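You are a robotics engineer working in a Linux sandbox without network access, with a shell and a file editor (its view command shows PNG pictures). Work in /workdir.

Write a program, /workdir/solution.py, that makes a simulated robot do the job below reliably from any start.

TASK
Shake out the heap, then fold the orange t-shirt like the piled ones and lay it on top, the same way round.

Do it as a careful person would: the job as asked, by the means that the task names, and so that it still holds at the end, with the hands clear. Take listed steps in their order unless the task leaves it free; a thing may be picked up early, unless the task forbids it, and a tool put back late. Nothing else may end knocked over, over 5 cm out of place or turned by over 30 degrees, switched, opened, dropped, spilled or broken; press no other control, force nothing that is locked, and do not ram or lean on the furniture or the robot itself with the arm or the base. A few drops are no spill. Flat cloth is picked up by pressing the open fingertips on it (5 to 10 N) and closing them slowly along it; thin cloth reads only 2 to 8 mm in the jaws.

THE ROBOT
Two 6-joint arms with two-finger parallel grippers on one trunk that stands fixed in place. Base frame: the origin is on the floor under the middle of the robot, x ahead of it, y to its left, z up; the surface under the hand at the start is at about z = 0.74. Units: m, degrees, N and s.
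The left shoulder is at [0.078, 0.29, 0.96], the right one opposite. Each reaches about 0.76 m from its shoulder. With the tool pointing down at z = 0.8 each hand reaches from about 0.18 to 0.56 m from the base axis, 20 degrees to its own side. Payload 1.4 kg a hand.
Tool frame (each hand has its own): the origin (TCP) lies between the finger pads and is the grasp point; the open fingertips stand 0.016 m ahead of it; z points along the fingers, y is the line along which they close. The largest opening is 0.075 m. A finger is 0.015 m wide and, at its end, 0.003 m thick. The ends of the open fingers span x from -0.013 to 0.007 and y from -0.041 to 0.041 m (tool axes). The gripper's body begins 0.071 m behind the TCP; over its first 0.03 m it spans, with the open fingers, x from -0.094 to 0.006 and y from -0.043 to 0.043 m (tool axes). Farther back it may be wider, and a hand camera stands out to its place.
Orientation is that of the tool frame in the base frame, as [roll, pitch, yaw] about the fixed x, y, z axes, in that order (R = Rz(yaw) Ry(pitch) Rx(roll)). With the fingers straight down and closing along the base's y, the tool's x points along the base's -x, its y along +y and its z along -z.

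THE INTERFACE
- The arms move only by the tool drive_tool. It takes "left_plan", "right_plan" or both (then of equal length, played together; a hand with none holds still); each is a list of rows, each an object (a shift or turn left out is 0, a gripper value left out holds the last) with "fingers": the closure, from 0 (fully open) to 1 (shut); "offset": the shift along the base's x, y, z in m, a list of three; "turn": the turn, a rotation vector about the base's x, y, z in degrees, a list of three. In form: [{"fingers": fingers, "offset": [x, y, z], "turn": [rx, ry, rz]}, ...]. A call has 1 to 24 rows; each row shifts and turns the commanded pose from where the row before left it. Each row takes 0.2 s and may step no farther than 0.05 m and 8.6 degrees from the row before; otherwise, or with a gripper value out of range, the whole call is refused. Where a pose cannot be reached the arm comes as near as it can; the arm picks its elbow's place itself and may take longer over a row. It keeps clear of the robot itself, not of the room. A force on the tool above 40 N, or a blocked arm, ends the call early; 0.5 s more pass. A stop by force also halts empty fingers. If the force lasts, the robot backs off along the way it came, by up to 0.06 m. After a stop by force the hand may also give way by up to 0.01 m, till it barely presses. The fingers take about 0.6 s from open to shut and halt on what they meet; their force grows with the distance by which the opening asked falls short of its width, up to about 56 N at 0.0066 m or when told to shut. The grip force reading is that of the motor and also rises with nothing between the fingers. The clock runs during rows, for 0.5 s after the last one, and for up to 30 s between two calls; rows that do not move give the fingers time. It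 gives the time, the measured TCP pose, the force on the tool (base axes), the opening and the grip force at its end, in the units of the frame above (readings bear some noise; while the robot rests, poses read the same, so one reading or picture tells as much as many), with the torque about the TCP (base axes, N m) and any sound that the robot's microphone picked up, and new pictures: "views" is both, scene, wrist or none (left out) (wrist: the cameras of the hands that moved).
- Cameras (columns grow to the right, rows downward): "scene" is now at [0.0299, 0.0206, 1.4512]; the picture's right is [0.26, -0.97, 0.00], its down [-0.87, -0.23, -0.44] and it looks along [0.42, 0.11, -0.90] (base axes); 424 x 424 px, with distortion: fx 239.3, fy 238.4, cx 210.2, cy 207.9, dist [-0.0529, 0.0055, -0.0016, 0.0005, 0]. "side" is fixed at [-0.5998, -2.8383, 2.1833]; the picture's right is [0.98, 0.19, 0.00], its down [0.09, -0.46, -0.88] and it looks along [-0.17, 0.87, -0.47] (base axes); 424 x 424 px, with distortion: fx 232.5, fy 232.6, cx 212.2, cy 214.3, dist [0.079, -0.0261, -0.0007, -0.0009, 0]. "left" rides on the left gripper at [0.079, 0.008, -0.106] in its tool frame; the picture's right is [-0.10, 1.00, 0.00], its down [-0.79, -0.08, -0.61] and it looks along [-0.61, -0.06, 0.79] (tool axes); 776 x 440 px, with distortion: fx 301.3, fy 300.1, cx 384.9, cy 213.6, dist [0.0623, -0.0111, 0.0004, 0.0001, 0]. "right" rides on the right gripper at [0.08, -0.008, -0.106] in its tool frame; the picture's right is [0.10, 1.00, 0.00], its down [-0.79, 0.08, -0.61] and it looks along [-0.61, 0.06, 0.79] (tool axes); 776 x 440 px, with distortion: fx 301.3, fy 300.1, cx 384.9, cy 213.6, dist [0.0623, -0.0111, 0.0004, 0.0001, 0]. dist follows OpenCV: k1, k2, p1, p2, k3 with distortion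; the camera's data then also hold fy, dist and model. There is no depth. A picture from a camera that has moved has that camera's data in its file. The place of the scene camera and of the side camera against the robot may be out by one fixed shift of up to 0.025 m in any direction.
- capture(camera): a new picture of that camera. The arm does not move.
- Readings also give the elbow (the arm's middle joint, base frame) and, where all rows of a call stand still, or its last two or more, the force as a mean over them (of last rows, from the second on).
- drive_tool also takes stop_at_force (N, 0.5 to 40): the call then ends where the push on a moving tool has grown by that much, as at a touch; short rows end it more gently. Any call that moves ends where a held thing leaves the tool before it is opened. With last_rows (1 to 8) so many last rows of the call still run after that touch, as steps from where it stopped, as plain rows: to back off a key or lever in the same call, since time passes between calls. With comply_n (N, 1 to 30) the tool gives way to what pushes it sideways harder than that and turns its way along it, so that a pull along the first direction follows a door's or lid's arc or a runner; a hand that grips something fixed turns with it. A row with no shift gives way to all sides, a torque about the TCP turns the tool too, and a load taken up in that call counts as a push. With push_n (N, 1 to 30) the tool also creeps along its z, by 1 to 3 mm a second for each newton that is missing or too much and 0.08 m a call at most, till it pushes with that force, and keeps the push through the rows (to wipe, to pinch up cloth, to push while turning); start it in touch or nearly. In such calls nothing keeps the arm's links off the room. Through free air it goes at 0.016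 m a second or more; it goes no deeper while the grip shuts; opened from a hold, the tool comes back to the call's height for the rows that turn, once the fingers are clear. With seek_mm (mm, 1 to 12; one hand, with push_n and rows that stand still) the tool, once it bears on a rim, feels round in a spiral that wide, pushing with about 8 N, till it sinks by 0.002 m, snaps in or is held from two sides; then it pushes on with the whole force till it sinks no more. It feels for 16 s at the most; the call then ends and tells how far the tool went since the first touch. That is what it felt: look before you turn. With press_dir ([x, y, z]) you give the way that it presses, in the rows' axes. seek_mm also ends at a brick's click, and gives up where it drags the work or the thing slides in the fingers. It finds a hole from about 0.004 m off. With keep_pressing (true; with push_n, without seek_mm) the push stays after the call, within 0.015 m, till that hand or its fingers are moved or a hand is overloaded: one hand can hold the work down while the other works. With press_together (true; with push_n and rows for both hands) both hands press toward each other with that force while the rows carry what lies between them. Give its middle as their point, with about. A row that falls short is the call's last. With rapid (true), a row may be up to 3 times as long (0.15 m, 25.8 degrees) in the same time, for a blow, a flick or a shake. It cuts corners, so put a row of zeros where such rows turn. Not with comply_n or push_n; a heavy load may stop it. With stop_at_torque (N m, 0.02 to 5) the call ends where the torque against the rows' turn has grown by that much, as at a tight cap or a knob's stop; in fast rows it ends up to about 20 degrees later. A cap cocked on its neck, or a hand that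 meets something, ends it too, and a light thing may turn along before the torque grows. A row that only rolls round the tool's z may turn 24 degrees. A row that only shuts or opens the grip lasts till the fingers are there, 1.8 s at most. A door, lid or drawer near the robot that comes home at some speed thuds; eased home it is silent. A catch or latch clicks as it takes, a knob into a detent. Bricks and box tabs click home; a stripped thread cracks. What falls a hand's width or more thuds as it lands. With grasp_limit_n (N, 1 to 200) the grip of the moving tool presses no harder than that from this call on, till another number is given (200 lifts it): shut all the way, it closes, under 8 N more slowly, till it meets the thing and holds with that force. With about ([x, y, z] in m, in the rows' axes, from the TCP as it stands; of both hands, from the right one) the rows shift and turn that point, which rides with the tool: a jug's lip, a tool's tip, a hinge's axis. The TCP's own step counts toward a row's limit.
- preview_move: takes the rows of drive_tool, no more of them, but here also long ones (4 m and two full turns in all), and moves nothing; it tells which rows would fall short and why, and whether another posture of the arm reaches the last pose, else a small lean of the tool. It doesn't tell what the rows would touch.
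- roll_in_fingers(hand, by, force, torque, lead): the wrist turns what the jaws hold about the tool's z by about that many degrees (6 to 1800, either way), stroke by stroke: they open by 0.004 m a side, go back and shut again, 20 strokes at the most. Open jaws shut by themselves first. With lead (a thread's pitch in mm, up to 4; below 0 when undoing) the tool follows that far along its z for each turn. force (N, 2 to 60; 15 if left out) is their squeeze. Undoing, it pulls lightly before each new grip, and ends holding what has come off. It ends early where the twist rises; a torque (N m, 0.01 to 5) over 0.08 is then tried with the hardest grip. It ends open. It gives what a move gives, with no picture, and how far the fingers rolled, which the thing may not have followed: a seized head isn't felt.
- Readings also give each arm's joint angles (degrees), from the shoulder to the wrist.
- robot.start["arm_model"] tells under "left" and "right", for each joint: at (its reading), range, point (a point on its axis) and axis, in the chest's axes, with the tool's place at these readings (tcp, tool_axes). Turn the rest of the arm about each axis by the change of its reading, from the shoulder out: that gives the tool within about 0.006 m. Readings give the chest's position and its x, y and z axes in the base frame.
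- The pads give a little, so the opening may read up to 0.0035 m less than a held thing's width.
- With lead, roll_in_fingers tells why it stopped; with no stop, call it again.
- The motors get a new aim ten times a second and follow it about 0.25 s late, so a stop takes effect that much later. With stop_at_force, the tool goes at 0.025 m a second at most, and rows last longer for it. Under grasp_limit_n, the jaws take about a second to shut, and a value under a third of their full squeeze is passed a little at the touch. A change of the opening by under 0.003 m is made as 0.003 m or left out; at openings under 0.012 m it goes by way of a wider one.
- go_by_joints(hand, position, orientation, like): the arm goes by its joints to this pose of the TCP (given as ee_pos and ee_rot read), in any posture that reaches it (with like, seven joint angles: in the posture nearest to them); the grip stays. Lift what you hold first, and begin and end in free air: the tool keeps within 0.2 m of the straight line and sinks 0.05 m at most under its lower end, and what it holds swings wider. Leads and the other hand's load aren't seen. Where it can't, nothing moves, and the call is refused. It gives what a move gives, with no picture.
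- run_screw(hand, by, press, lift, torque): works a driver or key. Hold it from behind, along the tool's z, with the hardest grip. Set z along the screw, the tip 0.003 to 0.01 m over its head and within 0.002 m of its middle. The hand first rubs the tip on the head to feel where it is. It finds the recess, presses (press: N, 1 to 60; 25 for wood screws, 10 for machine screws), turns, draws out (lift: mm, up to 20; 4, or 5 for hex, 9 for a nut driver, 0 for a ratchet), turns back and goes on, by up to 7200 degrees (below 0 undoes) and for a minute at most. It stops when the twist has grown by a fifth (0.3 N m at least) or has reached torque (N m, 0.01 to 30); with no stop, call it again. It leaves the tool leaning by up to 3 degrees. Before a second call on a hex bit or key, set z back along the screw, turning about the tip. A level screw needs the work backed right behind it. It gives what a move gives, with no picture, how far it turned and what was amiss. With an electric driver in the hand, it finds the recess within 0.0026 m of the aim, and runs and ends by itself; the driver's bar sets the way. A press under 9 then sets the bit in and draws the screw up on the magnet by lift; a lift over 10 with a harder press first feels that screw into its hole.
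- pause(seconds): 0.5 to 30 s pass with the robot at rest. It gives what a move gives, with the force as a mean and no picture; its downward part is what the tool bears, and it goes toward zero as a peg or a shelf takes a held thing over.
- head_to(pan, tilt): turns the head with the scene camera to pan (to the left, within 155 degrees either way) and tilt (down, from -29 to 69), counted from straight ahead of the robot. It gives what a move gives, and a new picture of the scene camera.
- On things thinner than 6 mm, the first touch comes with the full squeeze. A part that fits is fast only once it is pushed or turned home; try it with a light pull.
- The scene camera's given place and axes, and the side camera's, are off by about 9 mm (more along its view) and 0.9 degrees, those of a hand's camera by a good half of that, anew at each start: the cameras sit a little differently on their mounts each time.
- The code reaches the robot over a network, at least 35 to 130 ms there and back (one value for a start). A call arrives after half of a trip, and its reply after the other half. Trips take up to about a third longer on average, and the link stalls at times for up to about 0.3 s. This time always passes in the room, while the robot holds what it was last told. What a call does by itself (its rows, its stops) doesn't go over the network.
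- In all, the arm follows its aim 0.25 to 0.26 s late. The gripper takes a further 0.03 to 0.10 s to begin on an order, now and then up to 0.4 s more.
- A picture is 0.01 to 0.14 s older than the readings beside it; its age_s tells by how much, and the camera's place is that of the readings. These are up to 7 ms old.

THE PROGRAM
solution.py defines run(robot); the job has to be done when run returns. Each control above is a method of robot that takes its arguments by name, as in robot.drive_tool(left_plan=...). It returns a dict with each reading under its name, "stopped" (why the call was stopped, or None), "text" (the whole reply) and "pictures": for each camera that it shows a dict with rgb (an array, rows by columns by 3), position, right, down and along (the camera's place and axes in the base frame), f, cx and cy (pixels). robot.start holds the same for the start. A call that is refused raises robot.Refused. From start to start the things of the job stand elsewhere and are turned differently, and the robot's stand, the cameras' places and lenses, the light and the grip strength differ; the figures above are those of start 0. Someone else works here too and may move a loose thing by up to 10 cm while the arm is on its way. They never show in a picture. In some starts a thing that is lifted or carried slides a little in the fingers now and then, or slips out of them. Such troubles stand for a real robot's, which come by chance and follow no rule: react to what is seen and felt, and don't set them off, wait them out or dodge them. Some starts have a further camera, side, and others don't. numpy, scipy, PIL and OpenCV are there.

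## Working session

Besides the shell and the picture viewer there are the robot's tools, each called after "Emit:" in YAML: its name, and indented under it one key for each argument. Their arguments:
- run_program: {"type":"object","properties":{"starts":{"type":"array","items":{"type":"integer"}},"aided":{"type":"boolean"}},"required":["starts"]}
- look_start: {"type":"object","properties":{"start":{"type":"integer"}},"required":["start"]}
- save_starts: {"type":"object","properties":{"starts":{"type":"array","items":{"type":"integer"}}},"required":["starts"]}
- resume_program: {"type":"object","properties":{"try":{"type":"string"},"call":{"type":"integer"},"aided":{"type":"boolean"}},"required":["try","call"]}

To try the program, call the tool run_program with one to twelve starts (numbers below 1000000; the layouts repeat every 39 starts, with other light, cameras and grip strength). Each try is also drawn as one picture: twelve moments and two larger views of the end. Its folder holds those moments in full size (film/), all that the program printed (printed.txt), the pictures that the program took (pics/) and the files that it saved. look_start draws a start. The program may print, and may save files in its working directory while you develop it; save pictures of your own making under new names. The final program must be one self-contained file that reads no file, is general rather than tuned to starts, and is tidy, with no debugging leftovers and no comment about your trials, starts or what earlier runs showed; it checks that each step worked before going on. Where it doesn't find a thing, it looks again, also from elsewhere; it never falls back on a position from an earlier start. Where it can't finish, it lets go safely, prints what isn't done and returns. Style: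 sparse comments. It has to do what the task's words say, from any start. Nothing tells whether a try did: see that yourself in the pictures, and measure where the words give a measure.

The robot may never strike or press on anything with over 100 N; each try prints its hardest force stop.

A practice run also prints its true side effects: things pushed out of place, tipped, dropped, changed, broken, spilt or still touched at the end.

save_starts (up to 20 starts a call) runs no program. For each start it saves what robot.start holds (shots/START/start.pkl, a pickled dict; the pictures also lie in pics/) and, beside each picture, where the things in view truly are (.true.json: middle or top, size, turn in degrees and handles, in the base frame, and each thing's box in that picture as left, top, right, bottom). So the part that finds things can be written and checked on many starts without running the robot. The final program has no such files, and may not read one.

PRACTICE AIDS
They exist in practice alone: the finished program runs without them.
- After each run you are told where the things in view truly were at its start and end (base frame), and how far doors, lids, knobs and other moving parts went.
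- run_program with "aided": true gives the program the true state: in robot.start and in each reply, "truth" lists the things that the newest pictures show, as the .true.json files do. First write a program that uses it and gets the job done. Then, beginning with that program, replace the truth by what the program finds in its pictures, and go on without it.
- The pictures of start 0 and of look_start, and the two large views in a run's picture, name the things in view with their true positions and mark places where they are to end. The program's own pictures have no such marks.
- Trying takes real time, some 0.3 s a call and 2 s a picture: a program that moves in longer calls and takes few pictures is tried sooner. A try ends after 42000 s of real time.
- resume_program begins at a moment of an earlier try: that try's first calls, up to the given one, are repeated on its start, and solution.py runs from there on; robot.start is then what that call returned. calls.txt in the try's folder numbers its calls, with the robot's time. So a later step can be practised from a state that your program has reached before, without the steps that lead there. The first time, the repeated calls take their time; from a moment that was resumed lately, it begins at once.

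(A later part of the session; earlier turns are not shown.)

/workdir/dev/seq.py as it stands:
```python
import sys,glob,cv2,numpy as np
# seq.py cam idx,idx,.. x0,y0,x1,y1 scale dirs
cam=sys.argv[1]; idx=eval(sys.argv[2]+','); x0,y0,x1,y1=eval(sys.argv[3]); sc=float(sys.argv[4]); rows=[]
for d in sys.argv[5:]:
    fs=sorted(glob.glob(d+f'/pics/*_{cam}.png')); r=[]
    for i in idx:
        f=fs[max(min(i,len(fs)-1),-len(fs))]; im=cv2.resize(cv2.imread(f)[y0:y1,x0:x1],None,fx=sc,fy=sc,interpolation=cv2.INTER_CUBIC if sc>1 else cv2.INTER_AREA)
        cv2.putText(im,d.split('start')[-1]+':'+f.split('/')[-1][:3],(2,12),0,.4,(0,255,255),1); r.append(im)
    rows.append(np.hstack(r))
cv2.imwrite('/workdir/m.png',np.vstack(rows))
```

```bash
cd /workdir; cat dev/e4.py | head -60; echo ------; cat dev/e7.py; echo -----; cat dev/e9.py
```

```text
def V(*a): return np.array(a,float)
def side(b,ang,P):
    tg={'left':(P(-.124,.02),facing(ang,0,-20)),'right':(P(-.188,.272),facing(ang+62,35))}
    b.go({h:(at(p,.86),R) for h,(p,R) in tg.items()})
    g=b.pinch(tg,views='both')
    def hang(x,z,a,fl,fr):
        d=V(np.cos(np.radians(a)),0,np.sin(np.radians(a)))
        return {'left':(V(x,.19,z)+d*.044,rv([0,-fl,0])@facing(-90,25)),'right':(V(x,-.067,z)+d*.11,rv([0,-fr,0])@facing(-10,0,25))}
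    mid={'left':(V(.33,.10,.93),facing(-40,25)),'right':(V(.50,-.07,.98),facing(30,35))}
    b.go({h:(p+UP*.05+unit(ang+90)*.02,R) for h,(p,R) in g.items()},mid,hang(.38,1.07,90,30,42),speed=.2,views='both',tag='lift'); b.truth()
    rows=[]
    for i in range(3): rows+=[hang(.40,1.10,90,30,42),hang(.36,1.06,90,30,42)]
    b.play(rows+[hang(.38,1.07,90,30,42)]*2,views='scene',tag='shake',rapid=True); b.truth()
    b.go(hang(.27,1.06,90,30,42),speed=.15,hold=1,views='scene',tag='back'); b.truth()
    b.go(hang(.33,1.0,80,25,35),hang(.44,.88,70,15,25),speed=.17,views='both',tag='lay1'); b.truth()
    b.go(hang(.56,.76,50,10,25),speed=.15,views='both',tag='lay2'); b.truth()
    b.go(hang(.56,.745,90,5,20),hang(.56,.745,130,0,10),hang(.56,.752,170,0,5),speed=.12,views='both',tag='fold'); b.truth()
def shoulders(b,ang,P):
    tg={'left':(P(.13,.305),facing(ang-60,30)),'right':(P(-.13,.305),facing(ang+55,42))}
    b.go({h:(at(p,.86),R) for h,(p,R) in tg.items()})
    g=b.pinch(tg,views='both')
    def both(x,z,fwd,lean=30,head=65): return {h:(V(x,.03+SIDE[h]*.133,z),rv([0,-fwd,0])@facing(-head*SIDE[h],lean)) for h in HANDS}
    b.go({h:(p+UP*.05-unit(ang)*.02,R) for h,(p,R) in g.items()},both(.48,.98,15),both(.42,1.10,28),speed=.2,views='both',tag='lift'); b.truth()
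    rows=[]
    for i in range(3): rows+=[both(.44,1.13,28),both(.40,1.09,28)]
    b.play(rows+[both(.42,1.10,28)]*2,views='scene',tag='shake',rapid=True); b.truth()
    b.go(both(.62,1.08,42),speed=.2,hold=1,views='scene',tag='out'); b.truth()
    b.go(both(.54,1.0,25),both(.42,.88,5),speed=.17,views='both',tag='lay1'); b.truth()
    b.go(both(.33,.80,-5),both(.28,.76,-10),speed=.15,views='both',tag='lay2'); b.truth()
def hem(b,ang,P):
    tg={h:(P(SIDE[h]*.118,.012),facing(ang-85*SIDE[h],27)) for h in HANDS}
    b.go({h:(at(p,.85),R) for h,(p,R) in tg.items()})
    g=b.pinch(tg,views='both')
    def both(x,z,fwd,lean=27,head=85): return {h:(V(x,.03+SIDE[h]*.128,z),rv([0,-fwd,0])@facing(-head*SIDE[h],lean)) for h in HANDS}
    b.go({h:(p+UP*.06+unit(ang)*.02,R) for h,(p,R) in g.items()},both(.36,.98,15),both(.30,1.11,30),speed=.2,views='both',tag='lift'); b.truth()
    b.go(both(.25,1.11,30),speed=.15,tag='back'); b.truth()
    b.go(both(.34,1.05,30),both(.48,.92,22),both(.60,.80,22),both(.66,.765,30),speed=.24,views='both',tag='lay2'); b.truth()
def run(robot):
    b=Bot(robot); ang,P=frame(b.truth())
    b.r=robot.head_to(pan=0,tilt=62)
    [side,shoulders,hem][START//39](b,ang,P)
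    b.play([{h:(*b.cmd[h],.65) for h in HANDS}],tag='open')
    b.go({h:(b.cmd[h][0]+UP*.07,b.cmd[h][1]) for h in HANDS},speed=.12,tag='up',views='both')
    b.park(); b.truth()
------
def phase1(b,ang,P,u,turn,zt,back,y0=.12):
    tg={'left':(P(u,.322),facing(ang,32)),'right':(P(u,.014),facing(ang,5))}
    b.go({'left':(at(tg['left'][0],.88),tg['left'][1]),'right':(at(tg['right'][0],.88)-V(0,.1,0),tg['right'][1])},speed=.24)
    g=b.pinch(tg)
    def both(y,z,ll,lr): return {'left':(V(.595,y,z),facing(0,ll)),'right':(V(.277,y,z),rv([0,-lr,0])@facing(0,5,15))}
    b.go({h:(p+UP*.06-unit(ang+90)*.01,R) for h,(p,R) in g.items()},both(y0,.92,40,5),both(y0,1.07,50,15),speed=.2,tag='lift'); b.truth()
    b.play([both(y0,z,50,15) for z in (1.1,1.05,1.1,1.05,1.1,1.05,1.05,1.05,1.05)],views='scene',tag='shake',rapid=True); b.truth()
    yt=y0-turn
    b.go(both(y0-.06,1.0,45,12),both(y0-.12,.93,42,8),both(yt,zt,42,5),speed=.15,views='scene',tag='lay1'); b.truth()
    b.go(both(yt+back*.4,zt-.01,40,5),both(yt+back*.75,(zt+.76)/2,36,2),both(yt+back,.755,32,0),speed=.12,views='scene',tag='lay2'); b.truth()
    b.play([{h:(*b.cmd[h],.65) for h in HANDS}],tag='open')
    b.go({h:(b.cmd[h][0]+UP*.07,b.cmd[h][1]) for h in HANDS},speed=.12,tag='up')
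    b.park(); return b.truth()
def pile(b):
    t=[t for t in b.r['truth'] if 'teal' in t['name']][0]
    return V(*t['centre']),t['yaw']+90
def phase2(b,T,pc,pa,opening,lean):
    h='right'
    p=V(*T['neck'])-unit(0)*.168
    R=facing(90,20)
    b.go({'left':(V(.36,.27,.90),facing(-90,50)),h:(at(p,.86),R)},speed=.24)
    g=b.pinch({h:(p,R)},opening=opening)
    b.robot.capture(camera='left')
    b.go({h:(at(p,.85),R)},{h:(at(p,1.02),rv([0,-20,0])@R)},speed=.15,views='scene',tag='lift'); b.truth()
    b.robot.capture(camera='left')
    ax=unit(pa); top=.806
    def pose(d,z,l): return {h:(at(pc+ax*d,top+z),rv([0,0,pa])@rv([0,-l,0])@facing(90,0))}
    b.go(pose(.10,.21,25),speed=.15,hold=2,views='scene',tag='carry'); b.truth()
    b.go(pose(.09,.17,25),pose(.02,.13,35),speed=.1,views='scene',tag='lay1'); b.truth()
    b.go(pose(-.04,.07,lean-5),pose(-.075,.022,lean),speed=.1,views='both',tag='lay2'); b.truth()
    b.play([{h:(*b.cmd[h],.65)}],tag='open')
    p,R=b.cmd[h]
    b.go({h:(p-R[:,2]*.05,R)},{h:(p-R[:,2]*.05+UP*.08,R)},speed=.1,tag='out')
    b.go({h:(at(pc-ax*.1,.98),facing(pa,10))},views='wrist')
    b.go({h:(V(.2,-.52,.98),facing(-40,0))},views='scene'); b.truth()
def run(robot):
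    b=Bot(robot); ang,P=frame(b.truth()); pc,pa=pile(b)
    b.r=robot.head_to(pan=0,tilt=62)
    k=START//39
    T=phase1(b,ang,P,*[(.075,.16,.87,.125),(.075,.18,.85,.14),(.075,.16,.885,.11),(.07,.18,.87,.14)][k])
    phase2(b,T,pc,pa,*[(.045,45),(.06,45),(.035,60),(.075,60)][k])
-----
def phase1(b,ang,P,u,first,turn,zt,end,A=8):
    # side s: +1 = fold line on the shirt's left
    s=1 if abs(P(u,0)[1]-.06)<abs(P(-u,0)[1]-.06) else -1
    tg=arrange({'left':(P(s*u,.322),facing(ang,15)),'right':(P(s*u,.014),facing(ang,10))},level=True)
    b.go({'left':(at(tg['left'][0],.86)+V(0,.05,0),tg['left'][1]),'right':(at(tg['right'][0],.86)-V(0,.1,0),tg['right'][1])},speed=.24)
    g=b.pinch(tg)
    ax,lf=unit(A),unit(A+90)*s
    H=V(max(min(P(.134,0)[0],P(-.134,0)[0]),.245),.04,0)
    def both(d,z): return {'left':(at(H+ax*.329+lf*d,z),facing(A,25)),'right':(at(H+ax*.011+lf*d,z),facing(A,15))}
    b.go({h:(p+UP*.06-s*unit(ang+90)*.01,R) for h,(p,R) in g.items()},both(first,.92),both(first,1.06),speed=.2,tag='lift'); b.truth()
    hi=arrange(both(first,1.09)); lo={h:(p-UP*.045,R) for h,(p,R) in hi.items()}
    b.play([hi,lo]*3+[lo]*3,views='scene',tag='shake',rapid=True); b.truth()
    b.go(both(first-.06,1.0),both(first-.12,.93),both(turn,zt),speed=.15,views='scene',tag='lay1'); b.truth()
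    back=end-turn
    b.go(both(turn+back*.4,zt-.01),both(turn+back*.75,(zt+.76)/2),both(end,.755),speed=.12,views='scene',tag='lay2'); b.truth()
    b.play([{h:(*b.cmd[h],.65) for h in HANDS}],tag='open')
    b.go({h:(b.cmd[h][0]+UP*.07,b.cmd[h][1]) for h in HANDS},speed=.12,tag='up')
    b.park(); T=b.truth()
    return (H+ax*.175 if 'DRY' in globals() else V(*T['neck'])-ax*.172),A
def grip(c,A,half,beta,ll=35,lr=25):
    Q=lambda b: rv([0,0,A])@rv([0,-b,0])
    return {'left':(c+unit(A+90)*half,Q(beta)@facing(-90,ll)),'right':(c-unit(A+90)*half,Q(beta)@facing(-90,-lr))}
def phase2(b,p,A,pc,pa,half,opening,beta,zt,swing):
    tg=arrange(grip(at(p,.745),A,half,0),True)
    b.go({h:(at(q,.84)+unit(A+90)*SIDE[h]*.04,R) for h,(q,R) in tg.items()},speed=.24)
    g=b.pinch(tg,opening=opening,views='both')
    half+=.006
    b.go({h:(q+UP*.08,R) for h,(q,R) in g.items()},grip(at(p,.92),A,half,0),grip(at(p,1.01),A,half,25),speed=.15,views='both',tag='lift'); b.truth()
    ax=unit(pa); top=.806
    def pose(d,z,be): return grip(at(pc+ax*d,top+z),pa,half,be)
    for far in np.arange(.11,0,-.005):
        w=arrange(pose(far,.18,75))
        if posture('left',*w['left'])[0]>=-2: break
    log('far',far)
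    if swing:
        b.go(pose(far-.14,.2,50),speed=.15,hold=2,views='both',tag='carry'); b.truth()
        st=b.route(arrange(pose(far,.19,75)),speed=swing,rate=100)
        st+=b.route(arrange(pose(far-.02,zt-.04,70)),start={h:w[:2] for h,w in st[-1].items()},speed=.35,rate=100)
        b.play(st,rapid=True,views='both',tag='lay1'); b.truth()
    else:
        b.go(pose(far-.03,.2,60),pose(far,.19,75),speed=.15,hold=2,views='both',tag='carry'); b.truth()
        b.go(pose(far,zt,75),pose(far-.05,zt-.04,60),speed=.1,views='both',tag='lay1'); b.truth()
    b.go(pose(-.03,.06,beta),pose(-.07,.022,beta),speed=.1,views='both',tag='lay2'); b.truth()
    b.play([{h:(*b.cmd[h],.7) for h in HANDS}],tag='open')
    out={h:(p-R[:,2]*.04,R) for h,(p,R) in b.cmd.items()}
    b.go(out,{h:(p+UP*.08+unit(pa+90)*SIDE[h]*.02,R) for h,(p,R) in out.items()},speed=.1,tag='out')
    b.go({'left':(V(.3,.2,.95),facing(-40,20)),'right':(at(pc-ax*.02,.97),facing(pa,10))},views='wrist')
    b.go({'right':(V(.2,-.58,.98),facing(-40,0))},views='scene'); b.truth()
def run(robot):
    b=Bot(robot); ang,P=frame(b.truth()); pc,pa=pile(b)
    b.r=robot.head_to(pan=0,tilt=62)
    k=START//39
    p,A=phase1(b,ang,P,.077,.08,-.08,.87,.053)
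    b.r=robot.head_to(pan=-15,tilt=62)
    phase2(b,p,A,pc,pa,*[(.058,.045,40,.165,0),(.064,.035,55,.165,0),(.058,.045,40,.165,.4)][k])
```

```bash
cd /workdir; python3 dev/sv.py t 3 4 runs/020_start{5,44,83,122,19,58,136,47,86,125}
```

```text
(no output)
```

View /workdir/m.png

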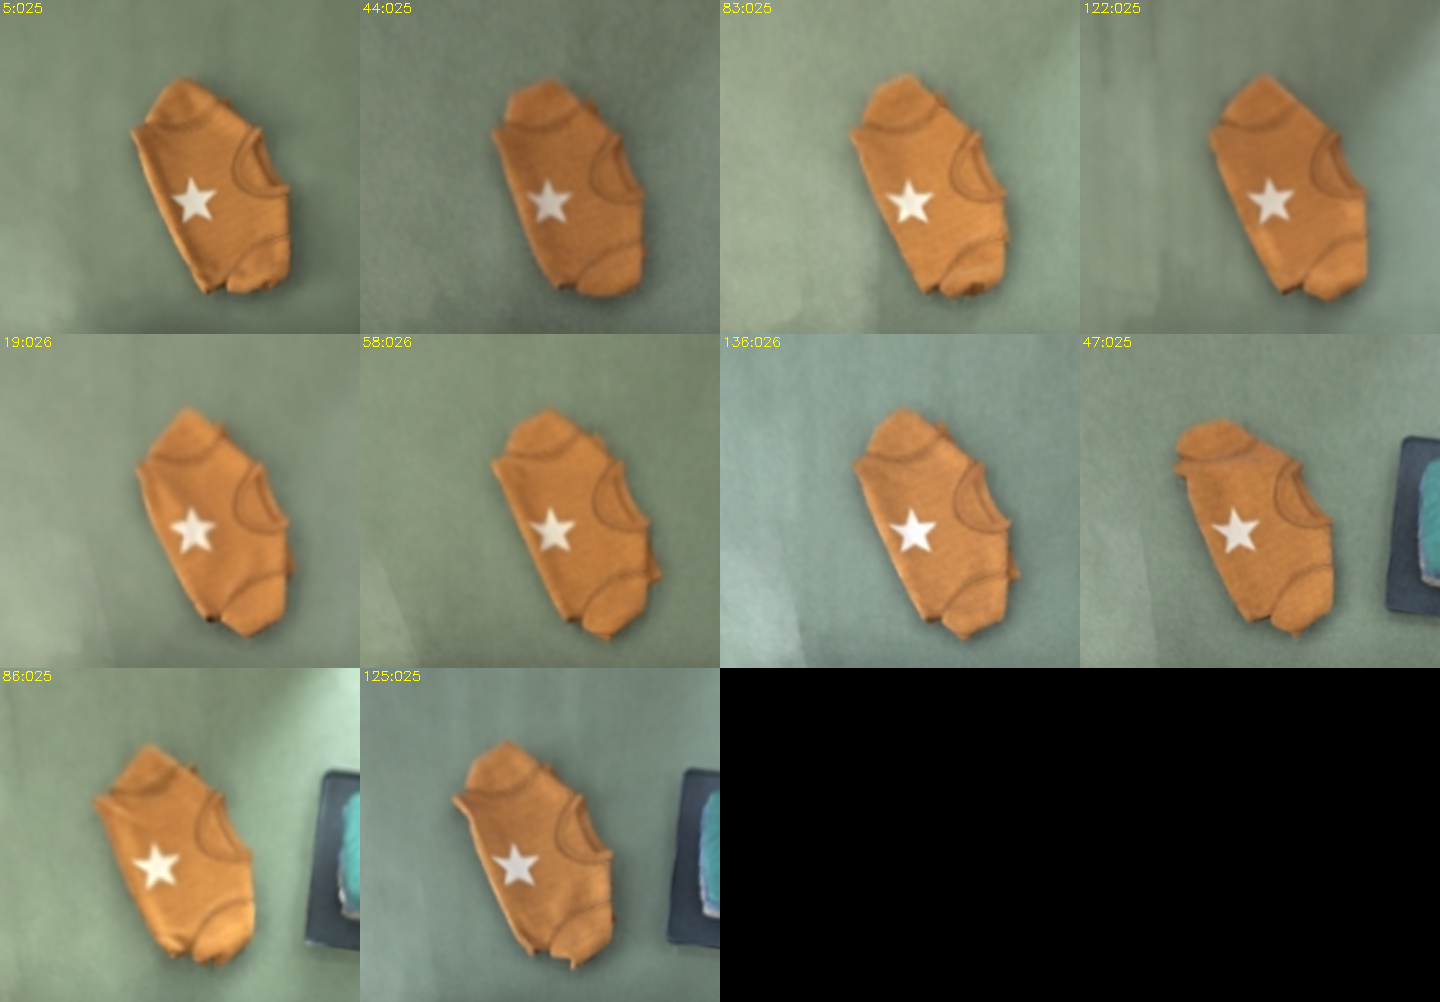

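```bash
cd /workdir; python3 dev/seq.py scene -4,-3,-2 130,60,370,300 1.5 runs/020_start{83,58,86,47}; cp m.png m1.png; python3 dev/seq.py left -5,-4,-3,-2,-1 130,0,650,440 .55 runs/020_start{83,58,86,47}; ls runs/020_start86/film
```

```text
00_0s.png
01_10s.png
02_24s.png
03_35s.png
04_43s.png
05_54s.png
06_70s.png
07_75s.png
08_84s.png
09_91s.png
10_100s.png
11_107s.png
```

View /workdir/m1.png

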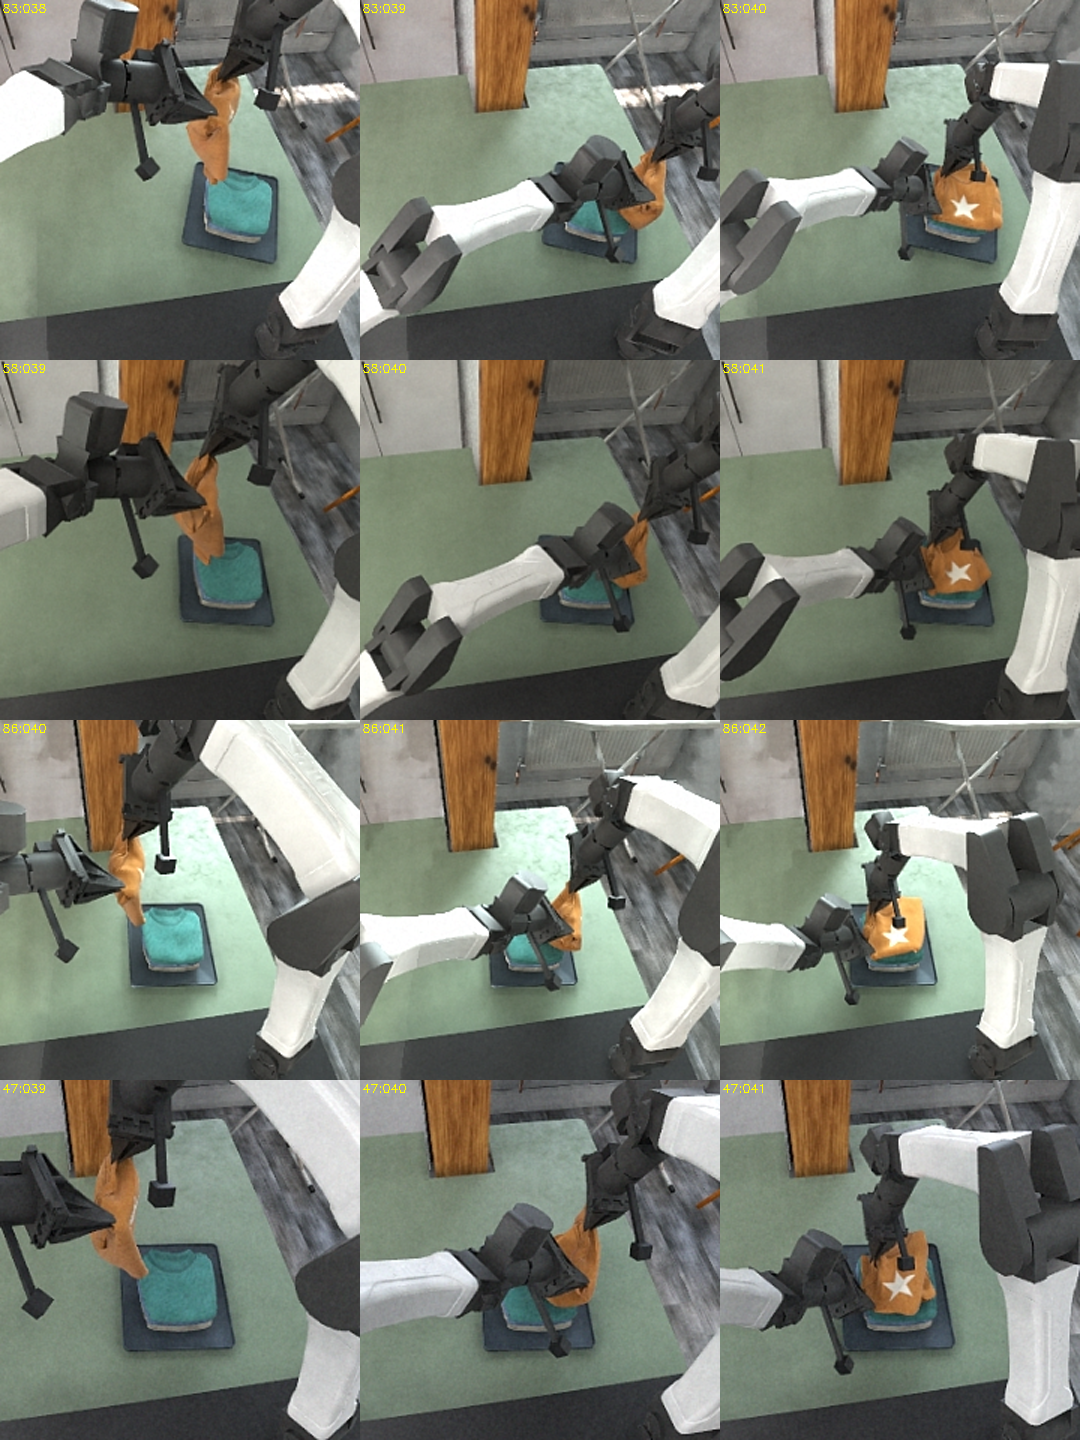

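View /workdir/m.png

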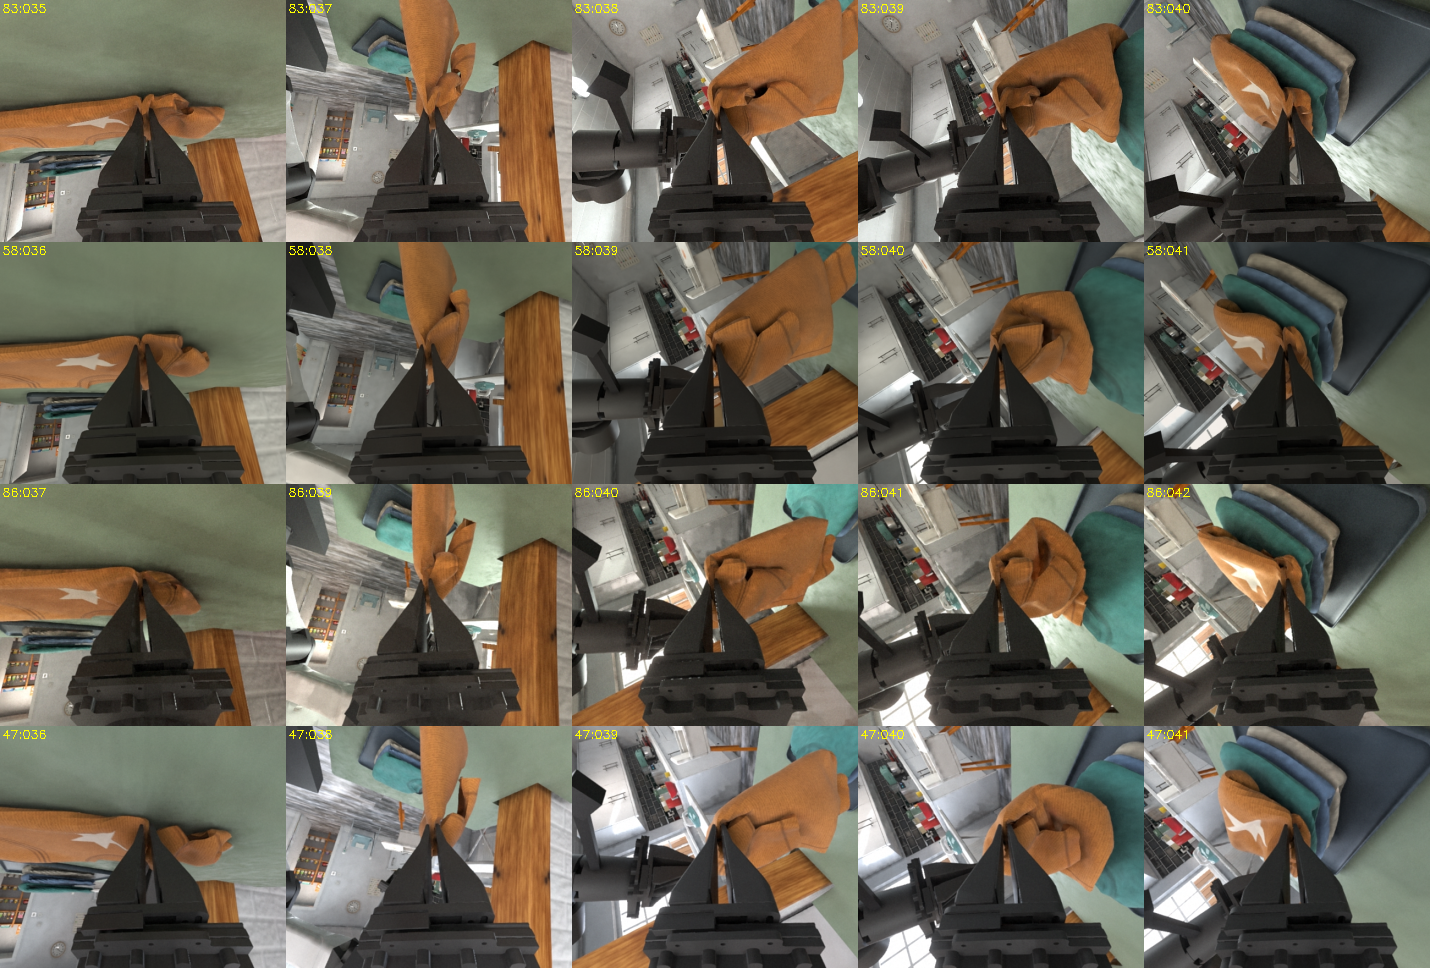

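```bash
cd /workdir; for r in 009 010 011 012 013 014; do for d in runs/${r}_*; do echo -n "$d $(ls $d/pics | grep -c png) $(grep -c . $d/printed.txt); "; done; echo; done; for r in 010 011 012 013 014; do d=$(ls -d runs/${r}_* | head -1); grep -n "^def " $d/solution.py | tail -5 | tr '\n' ' '; echo; done; cat dev/tops.py
```

```text
runs/009_start0 26 0; runs/009_start39 26 1; runs/009_start78 27 0; 
runs/010_start0 4 1; runs/010_start1 4 1; 
runs/011_start0 18 11; runs/011_start117 18 15; runs/011_start39 18 12; runs/011_start78 18 14; 
runs/012_start0 18 8; runs/012_start117 18 8; runs/012_start39 18 0; runs/012_start78 18 0; 
runs/013_start0 28 1; runs/013_start39 28 0; runs/013_start4 28 1; runs/013_start43 28 3; runs/013_start78 28 1; runs/013_start82 28 1; 
runs/014_start19 27 1; runs/014_start4 27 3; runs/014_start43 27 1; runs/014_start58 27 1; runs/014_start82 27 1; runs/014_start97 27 1; 
16:def at(p,z): return np.array([p[0],p[1],z]) 17:def blend(a,b,s): return a[0]+(b[0]-a[0])*s, rv(rvec(b[1]@a[1].T)*s)@a[1] 120:def frame(T): 124:def V(*a): return np.array(a,float) 125:def run(robot): 
124:def V(*a): return np.array(a,float) 125:def phase1(b,ang,P,u,turn,zt,back,y0=.12): 138:def pile(b): 141:def phase2(b,T,pc,pa,opening,lean): 160:def run(robot): 
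123:def frame(T): 127:def pile(b): 130:def phase1(b,ang,P,u,first,turn,zt,end,A=8): 149:def phase2(b,p,A,pc,pa,opening,lean): 167:def run(robot): 
129:def pile(b): 132:def phase1(b,ang,P,u,first,turn,zt,end,A=8): 151:def grip(c,A,half,beta,ll=35,lr=25): 154:def phase2(b,p,A,pc,pa,half,opening,beta,zt,swing): 180:def run(robot): 
135:def mid(c,A,half,beta=0,tw=0): 138:def J1(b,ang,P,m,A,half,v): 152:def line(c,A,tl,tr,ll,lr,d=.066): 154:def J2(b,neck,A,pc,pa,turn,end): 172:def run(robot): 
import sys,glob,cv2,numpy as np
sys.path.insert(0,'/workdir/dev'); from vis import *
# tops.py x0 x1 y0 y1 z cols files
x=tuple(map(float,sys.argv[1:3]));y=tuple(map(float,sys.argv[3:5]));z=float(sys.argv[5]);cols=int(sys.argv[6]);s=.001
ims=[]
for f in sys.argv[7:]:
    i=grid(top(load(f),z,x,y,s),x,y,s); cv2.putText(i,f.split('/')[-3][4:]+' '+f.split('/')[-1][:3],(40,i.shape[0]-5),0,.45,(0,255,255),1); ims.append(i)
while len(ims)%cols: ims.append(ims[0]*0)
cv2.imwrite('/workdir/m.png',np.vstack([np.hstack(ims[i:i+cols]) for i in range(0,len(ims),cols)])[:,:,::-1])
```

```bash
cd /workdir; python3 - <<'E'
import glob,cv2,numpy as np
rows=[]
for d in ['011_start0','012_start39','013_start0','013_start39','013_start78','013_start4']:
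    fs=sorted(glob.glob(f'runs/{d}/pics/*_scene.png')); rs=sorted(glob.glob(f'runs/{d}/pics/*_right.png'))
    print(d,[f[-13:-10] for f in fs])
    r=[cv2.resize(cv2.imread(f)[40:320,90:370],(235,235)) for f in fs[4:][-7:][:5]]
    while len(r)<5: r.append(r[0]*0)
    r.append(cv2.resize(cv2.imread(rs[-1])[0:330,220:550][::-1,::-1],(235,235)))
    rows.append(np.hstack(r))
cv2.imwrite('m.png',np.vstack(rows))
E
```

```text
011_start0 ['000', '001', '008', '009', '010', '013', '024', '026', '027', '028', '033']
012_start39 ['000', '001', '008', '009', '010', '013', '020', '022', '023', '024', '029']
013_start0 ['000', '001', '009', '010', '011', '014', '015', '020', '021', '022', '023', '024', '029']
013_start39 ['000', '001', '008', '009', '010', '013', '014', '019', '020', '021', '022', '023', '028']
013_start78 ['000', '001', '009', '010', '011', '014', '015', '021', '022', '023', '024', '025', '030']
013_start4 ['000', '001', '009', '010', '011', '014', '015', '020', '021', '022', '023', '024', '029']
```

View /workdir/m.png

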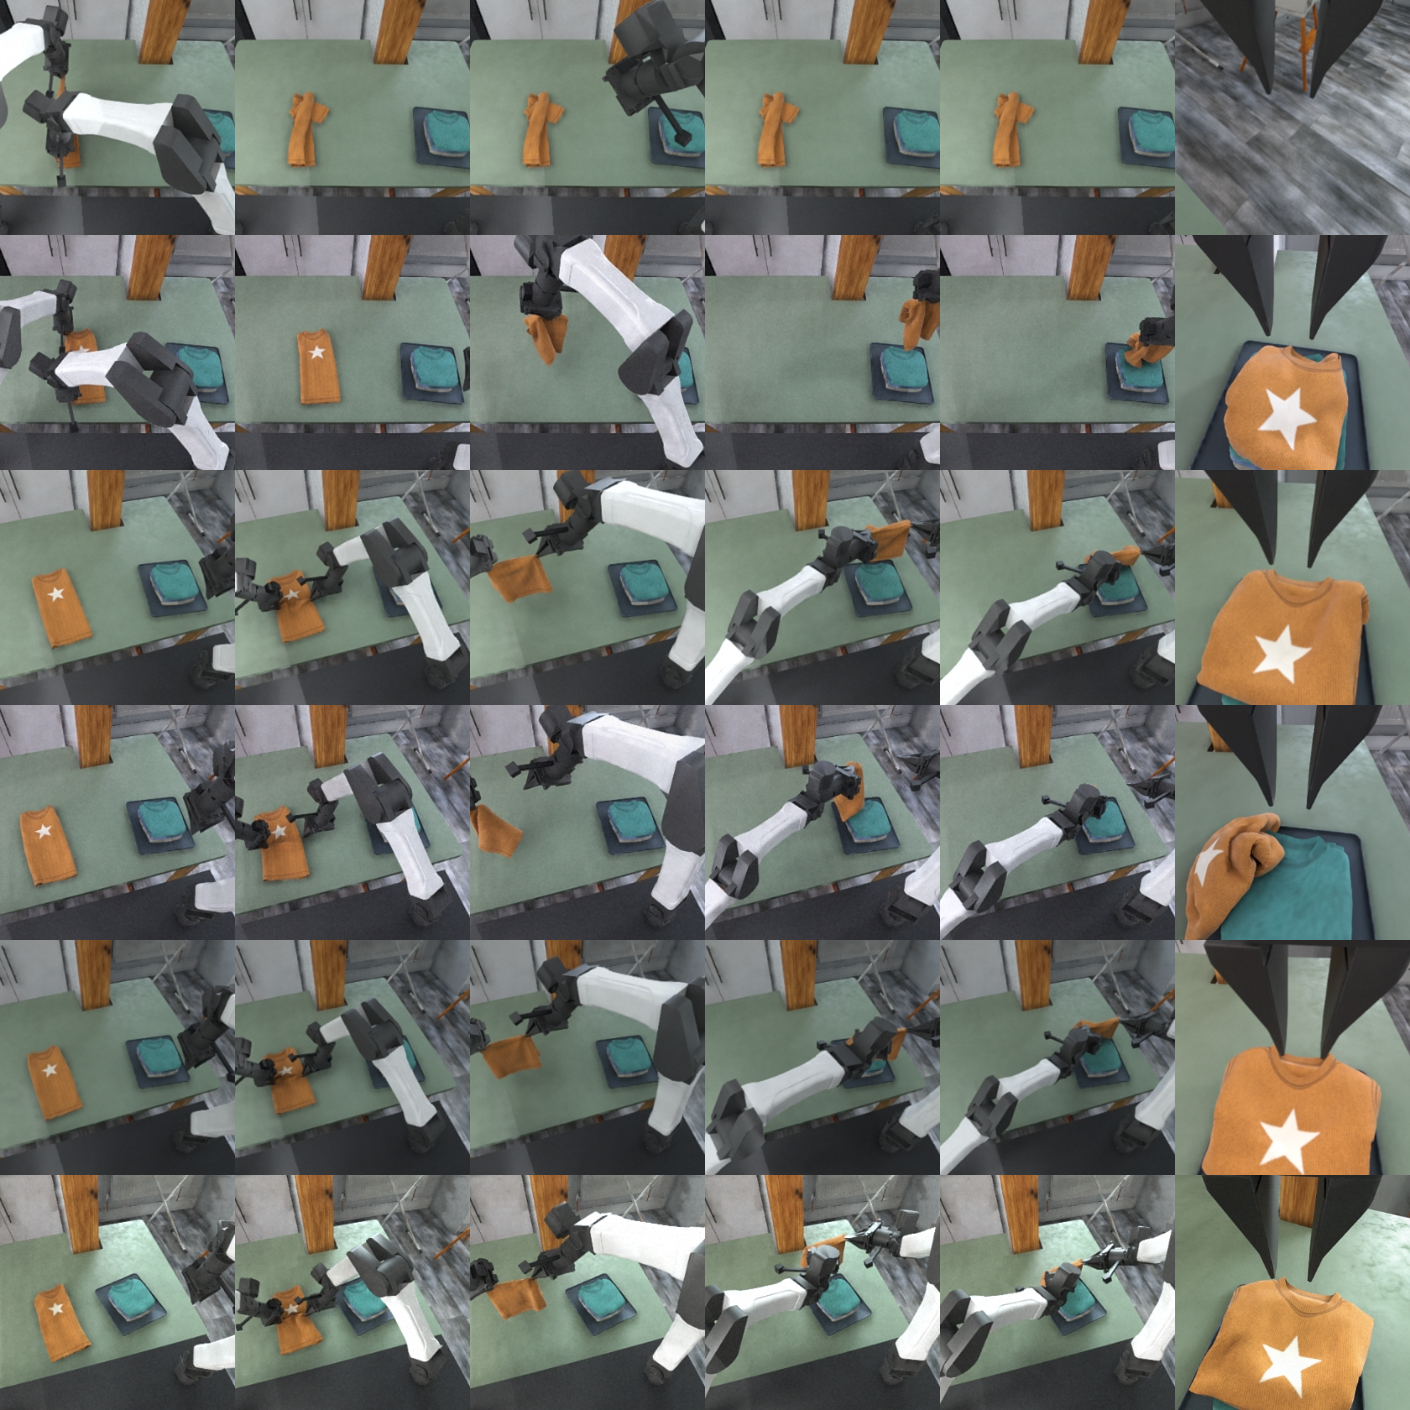

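```bash
cd /workdir; python3 - <<'E'
import glob,cv2,numpy as np
rows=[]
for d in ['013_start0','013_start39','013_start78','013_start4','013_start43','013_start82']:
    fs=sorted(glob.glob(f'runs/{d}/pics/*_scene.png')); rs=sorted(glob.glob(f'runs/{d}/pics/*_right.png'));ls=sorted(glob.glob(f'runs/{d}/pics/*_left.png'))
    r=[cv2.resize(cv2.imread(fs[-1])[110:260,220:370],(235,235),interpolation=cv2.INTER_CUBIC)]
    r+=[cv2.resize(cv2.imread(f)[0:440,110:660],(294,235),interpolation=cv2.INTER_AREA) for f in rs[-5:-1]]
    rows.append(np.hstack(r))
cv2.imwrite('m.png',np.vstack(rows))
E
for s in 0 78 4 43 82; do echo == $s; ls runs/013_start$s | tr '\n' ' '; grep -h "far\|^ *T\|truth" runs/013_start$s/log.txt | tail -3 | cut -c1-330; done
```

```text
== 0
calls.txt film film.png log.txt pics printed.txt solution.py    truth {'centre': [0.489, -0.409, 0.85], 'top_z': 0.929, 'own_corners': [[0.534, -0.378, 0.774], [0.499, -0.471, 0.805], [0.513, -0.457, 0.795], [0.533, -0.384, 0.792]], 'lies_open': 0.21, 'neck': [0.53, -0.428, 0.779]}
   truth {'centre': [0.43, -0.401, 0.816], 'top_z': 0.849, 'own_corners': [[0.519, -0.365, 0.811], [0.48, -0.471, 0.812], [0.491, -0.451, 0.81], [0.503, -0.367, 0.815]], 'lies_open': 0.33, 'neck': [0.516, -0.414, 0.808]}
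   truth {'centre': [0.43, -0.4, 0.815], 'top_z': 0.85, 'own_corners': [[0.519, -0.365, 0.81], [0.48, -0.471, 0.812], [0.491, -0.451, 0.809], [0.504, -0.368, 0.815]], 'lies_open': 0.34, 'neck': [0.516, -0.413, 0.806]}
== 78
calls.txt film film.png log.txt pics printed.txt solution.py    truth {'centre': [0.511, -0.409, 0.851], 'top_z': 0.93, 'own_corners': [[0.539, -0.347, 0.772], [0.525, -0.477, 0.785], [0.528, -0.429, 0.788], [0.531, -0.375, 0.789]], 'lies_open': 0.19, 'neck': [0.551, -0.402, 0.764]}
   truth {'centre': [0.436, -0.4, 0.816], 'top_z': 0.84, 'own_corners': [[0.523, -0.347, 0.809], [0.485, -0.483, 0.813], [0.494, -0.436, 0.812], [0.505, -0.375, 0.811]], 'lies_open': 0.34, 'neck': [0.526, -0.41, 0.803]}
   truth {'centre': [0.435, -0.4, 0.814], 'top_z': 0.84, 'own_corners': [[0.523, -0.347, 0.809], [0.485, -0.483, 0.813], [0.494, -0.436, 0.811], [0.506, -0.375, 0.811]], 'lies_open': 0.36, 'neck': [0.526, -0.41, 0.803]}
== 4
calls.txt film film.png log.txt pics printed.txt solution.py    truth {'centre': [0.501, -0.239, 0.846], 'top_z': 0.925, 'own_corners': [[0.511, -0.183, 0.769], [0.524, -0.292, 0.781], [0.522, -0.255, 0.777], [0.522, -0.213, 0.802]], 'lies_open': 0.18, 'neck': [0.544, -0.238, 0.76]}
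   truth {'centre': [0.424, -0.264, 0.818], 'top_z': 0.839, 'own_corners': [[0.487, -0.196, 0.813], [0.495, -0.31, 0.809], [0.5, -0.271, 0.806], [0.47, -0.235, 0.826]], 'lies_open': 0.33, 'neck': [0.517, -0.254, 0.804]}
   truth {'centre': [0.424, -0.264, 0.817], 'top_z': 0.841, 'own_corners': [[0.488, -0.196, 0.812], [0.496, -0.311, 0.809], [0.5, -0.271, 0.806], [0.471, -0.235, 0.826]], 'lies_open': 0.34, 'neck': [0.517, -0.255, 0.802]}
== 43
calls.txt film film.png log.txt pics printed.txt solution.py    truth {'centre': [0.492, -0.182, 0.819], 'top_z': 0.918, 'own_corners': [[0.489, -0.133, 0.769], [0.404, -0.163, 0.755], [0.521, -0.158, 0.747], [0.514, -0.19, 0.804]], 'lies_open': 0.18, 'neck': [0.538, -0.165, 0.751]}
   truth {'centre': [0.438, -0.178, 0.806], 'top_z': 0.854, 'own_corners': [[0.462, -0.125, 0.766], [0.4, -0.168, 0.753], [0.525, -0.159, 0.745], [0.469, -0.166, 0.821]], 'lies_open': 0.23, 'neck': [0.503, -0.136, 0.788]}
   truth {'centre': [0.44, -0.175, 0.803], 'top_z': 0.856, 'own_corners': [[0.464, -0.124, 0.759], [0.399, -0.169, 0.753], [0.525, -0.158, 0.746], [0.472, -0.161, 0.816]], 'lies_open': 0.22, 'neck': [0.507, -0.135, 0.779]}
== 82
calls.txt film film.png log.txt pics printed.txt solution.py    truth {'centre': [0.511, -0.229, 0.858], 'top_z': 0.937, 'own_corners': [[0.503, -0.165, 0.782], [0.512, -0.345, 0.791], [0.525, -0.266, 0.777], [0.503, -0.18, 0.806]], 'lies_open': 0.14, 'neck': [0.517, -0.22, 0.772]}
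   truth {'centre': [0.42, -0.261, 0.814], 'top_z': 0.844, 'own_corners': [[0.484, -0.176, 0.811], [0.472, -0.338, 0.757], [0.506, -0.294, 0.805], [0.467, -0.197, 0.817]], 'lies_open': 0.35, 'neck': [0.513, -0.252, 0.803]}
   truth {'centre': [0.42, -0.26, 0.813], 'top_z': 0.844, 'own_corners': [[0.484, -0.176, 0.811], [0.472, -0.339, 0.757], [0.506, -0.294, 0.805], [0.468, -0.197, 0.817]], 'lies_open': 0.35, 'neck': [0.513, -0.252, 0.803]}
```

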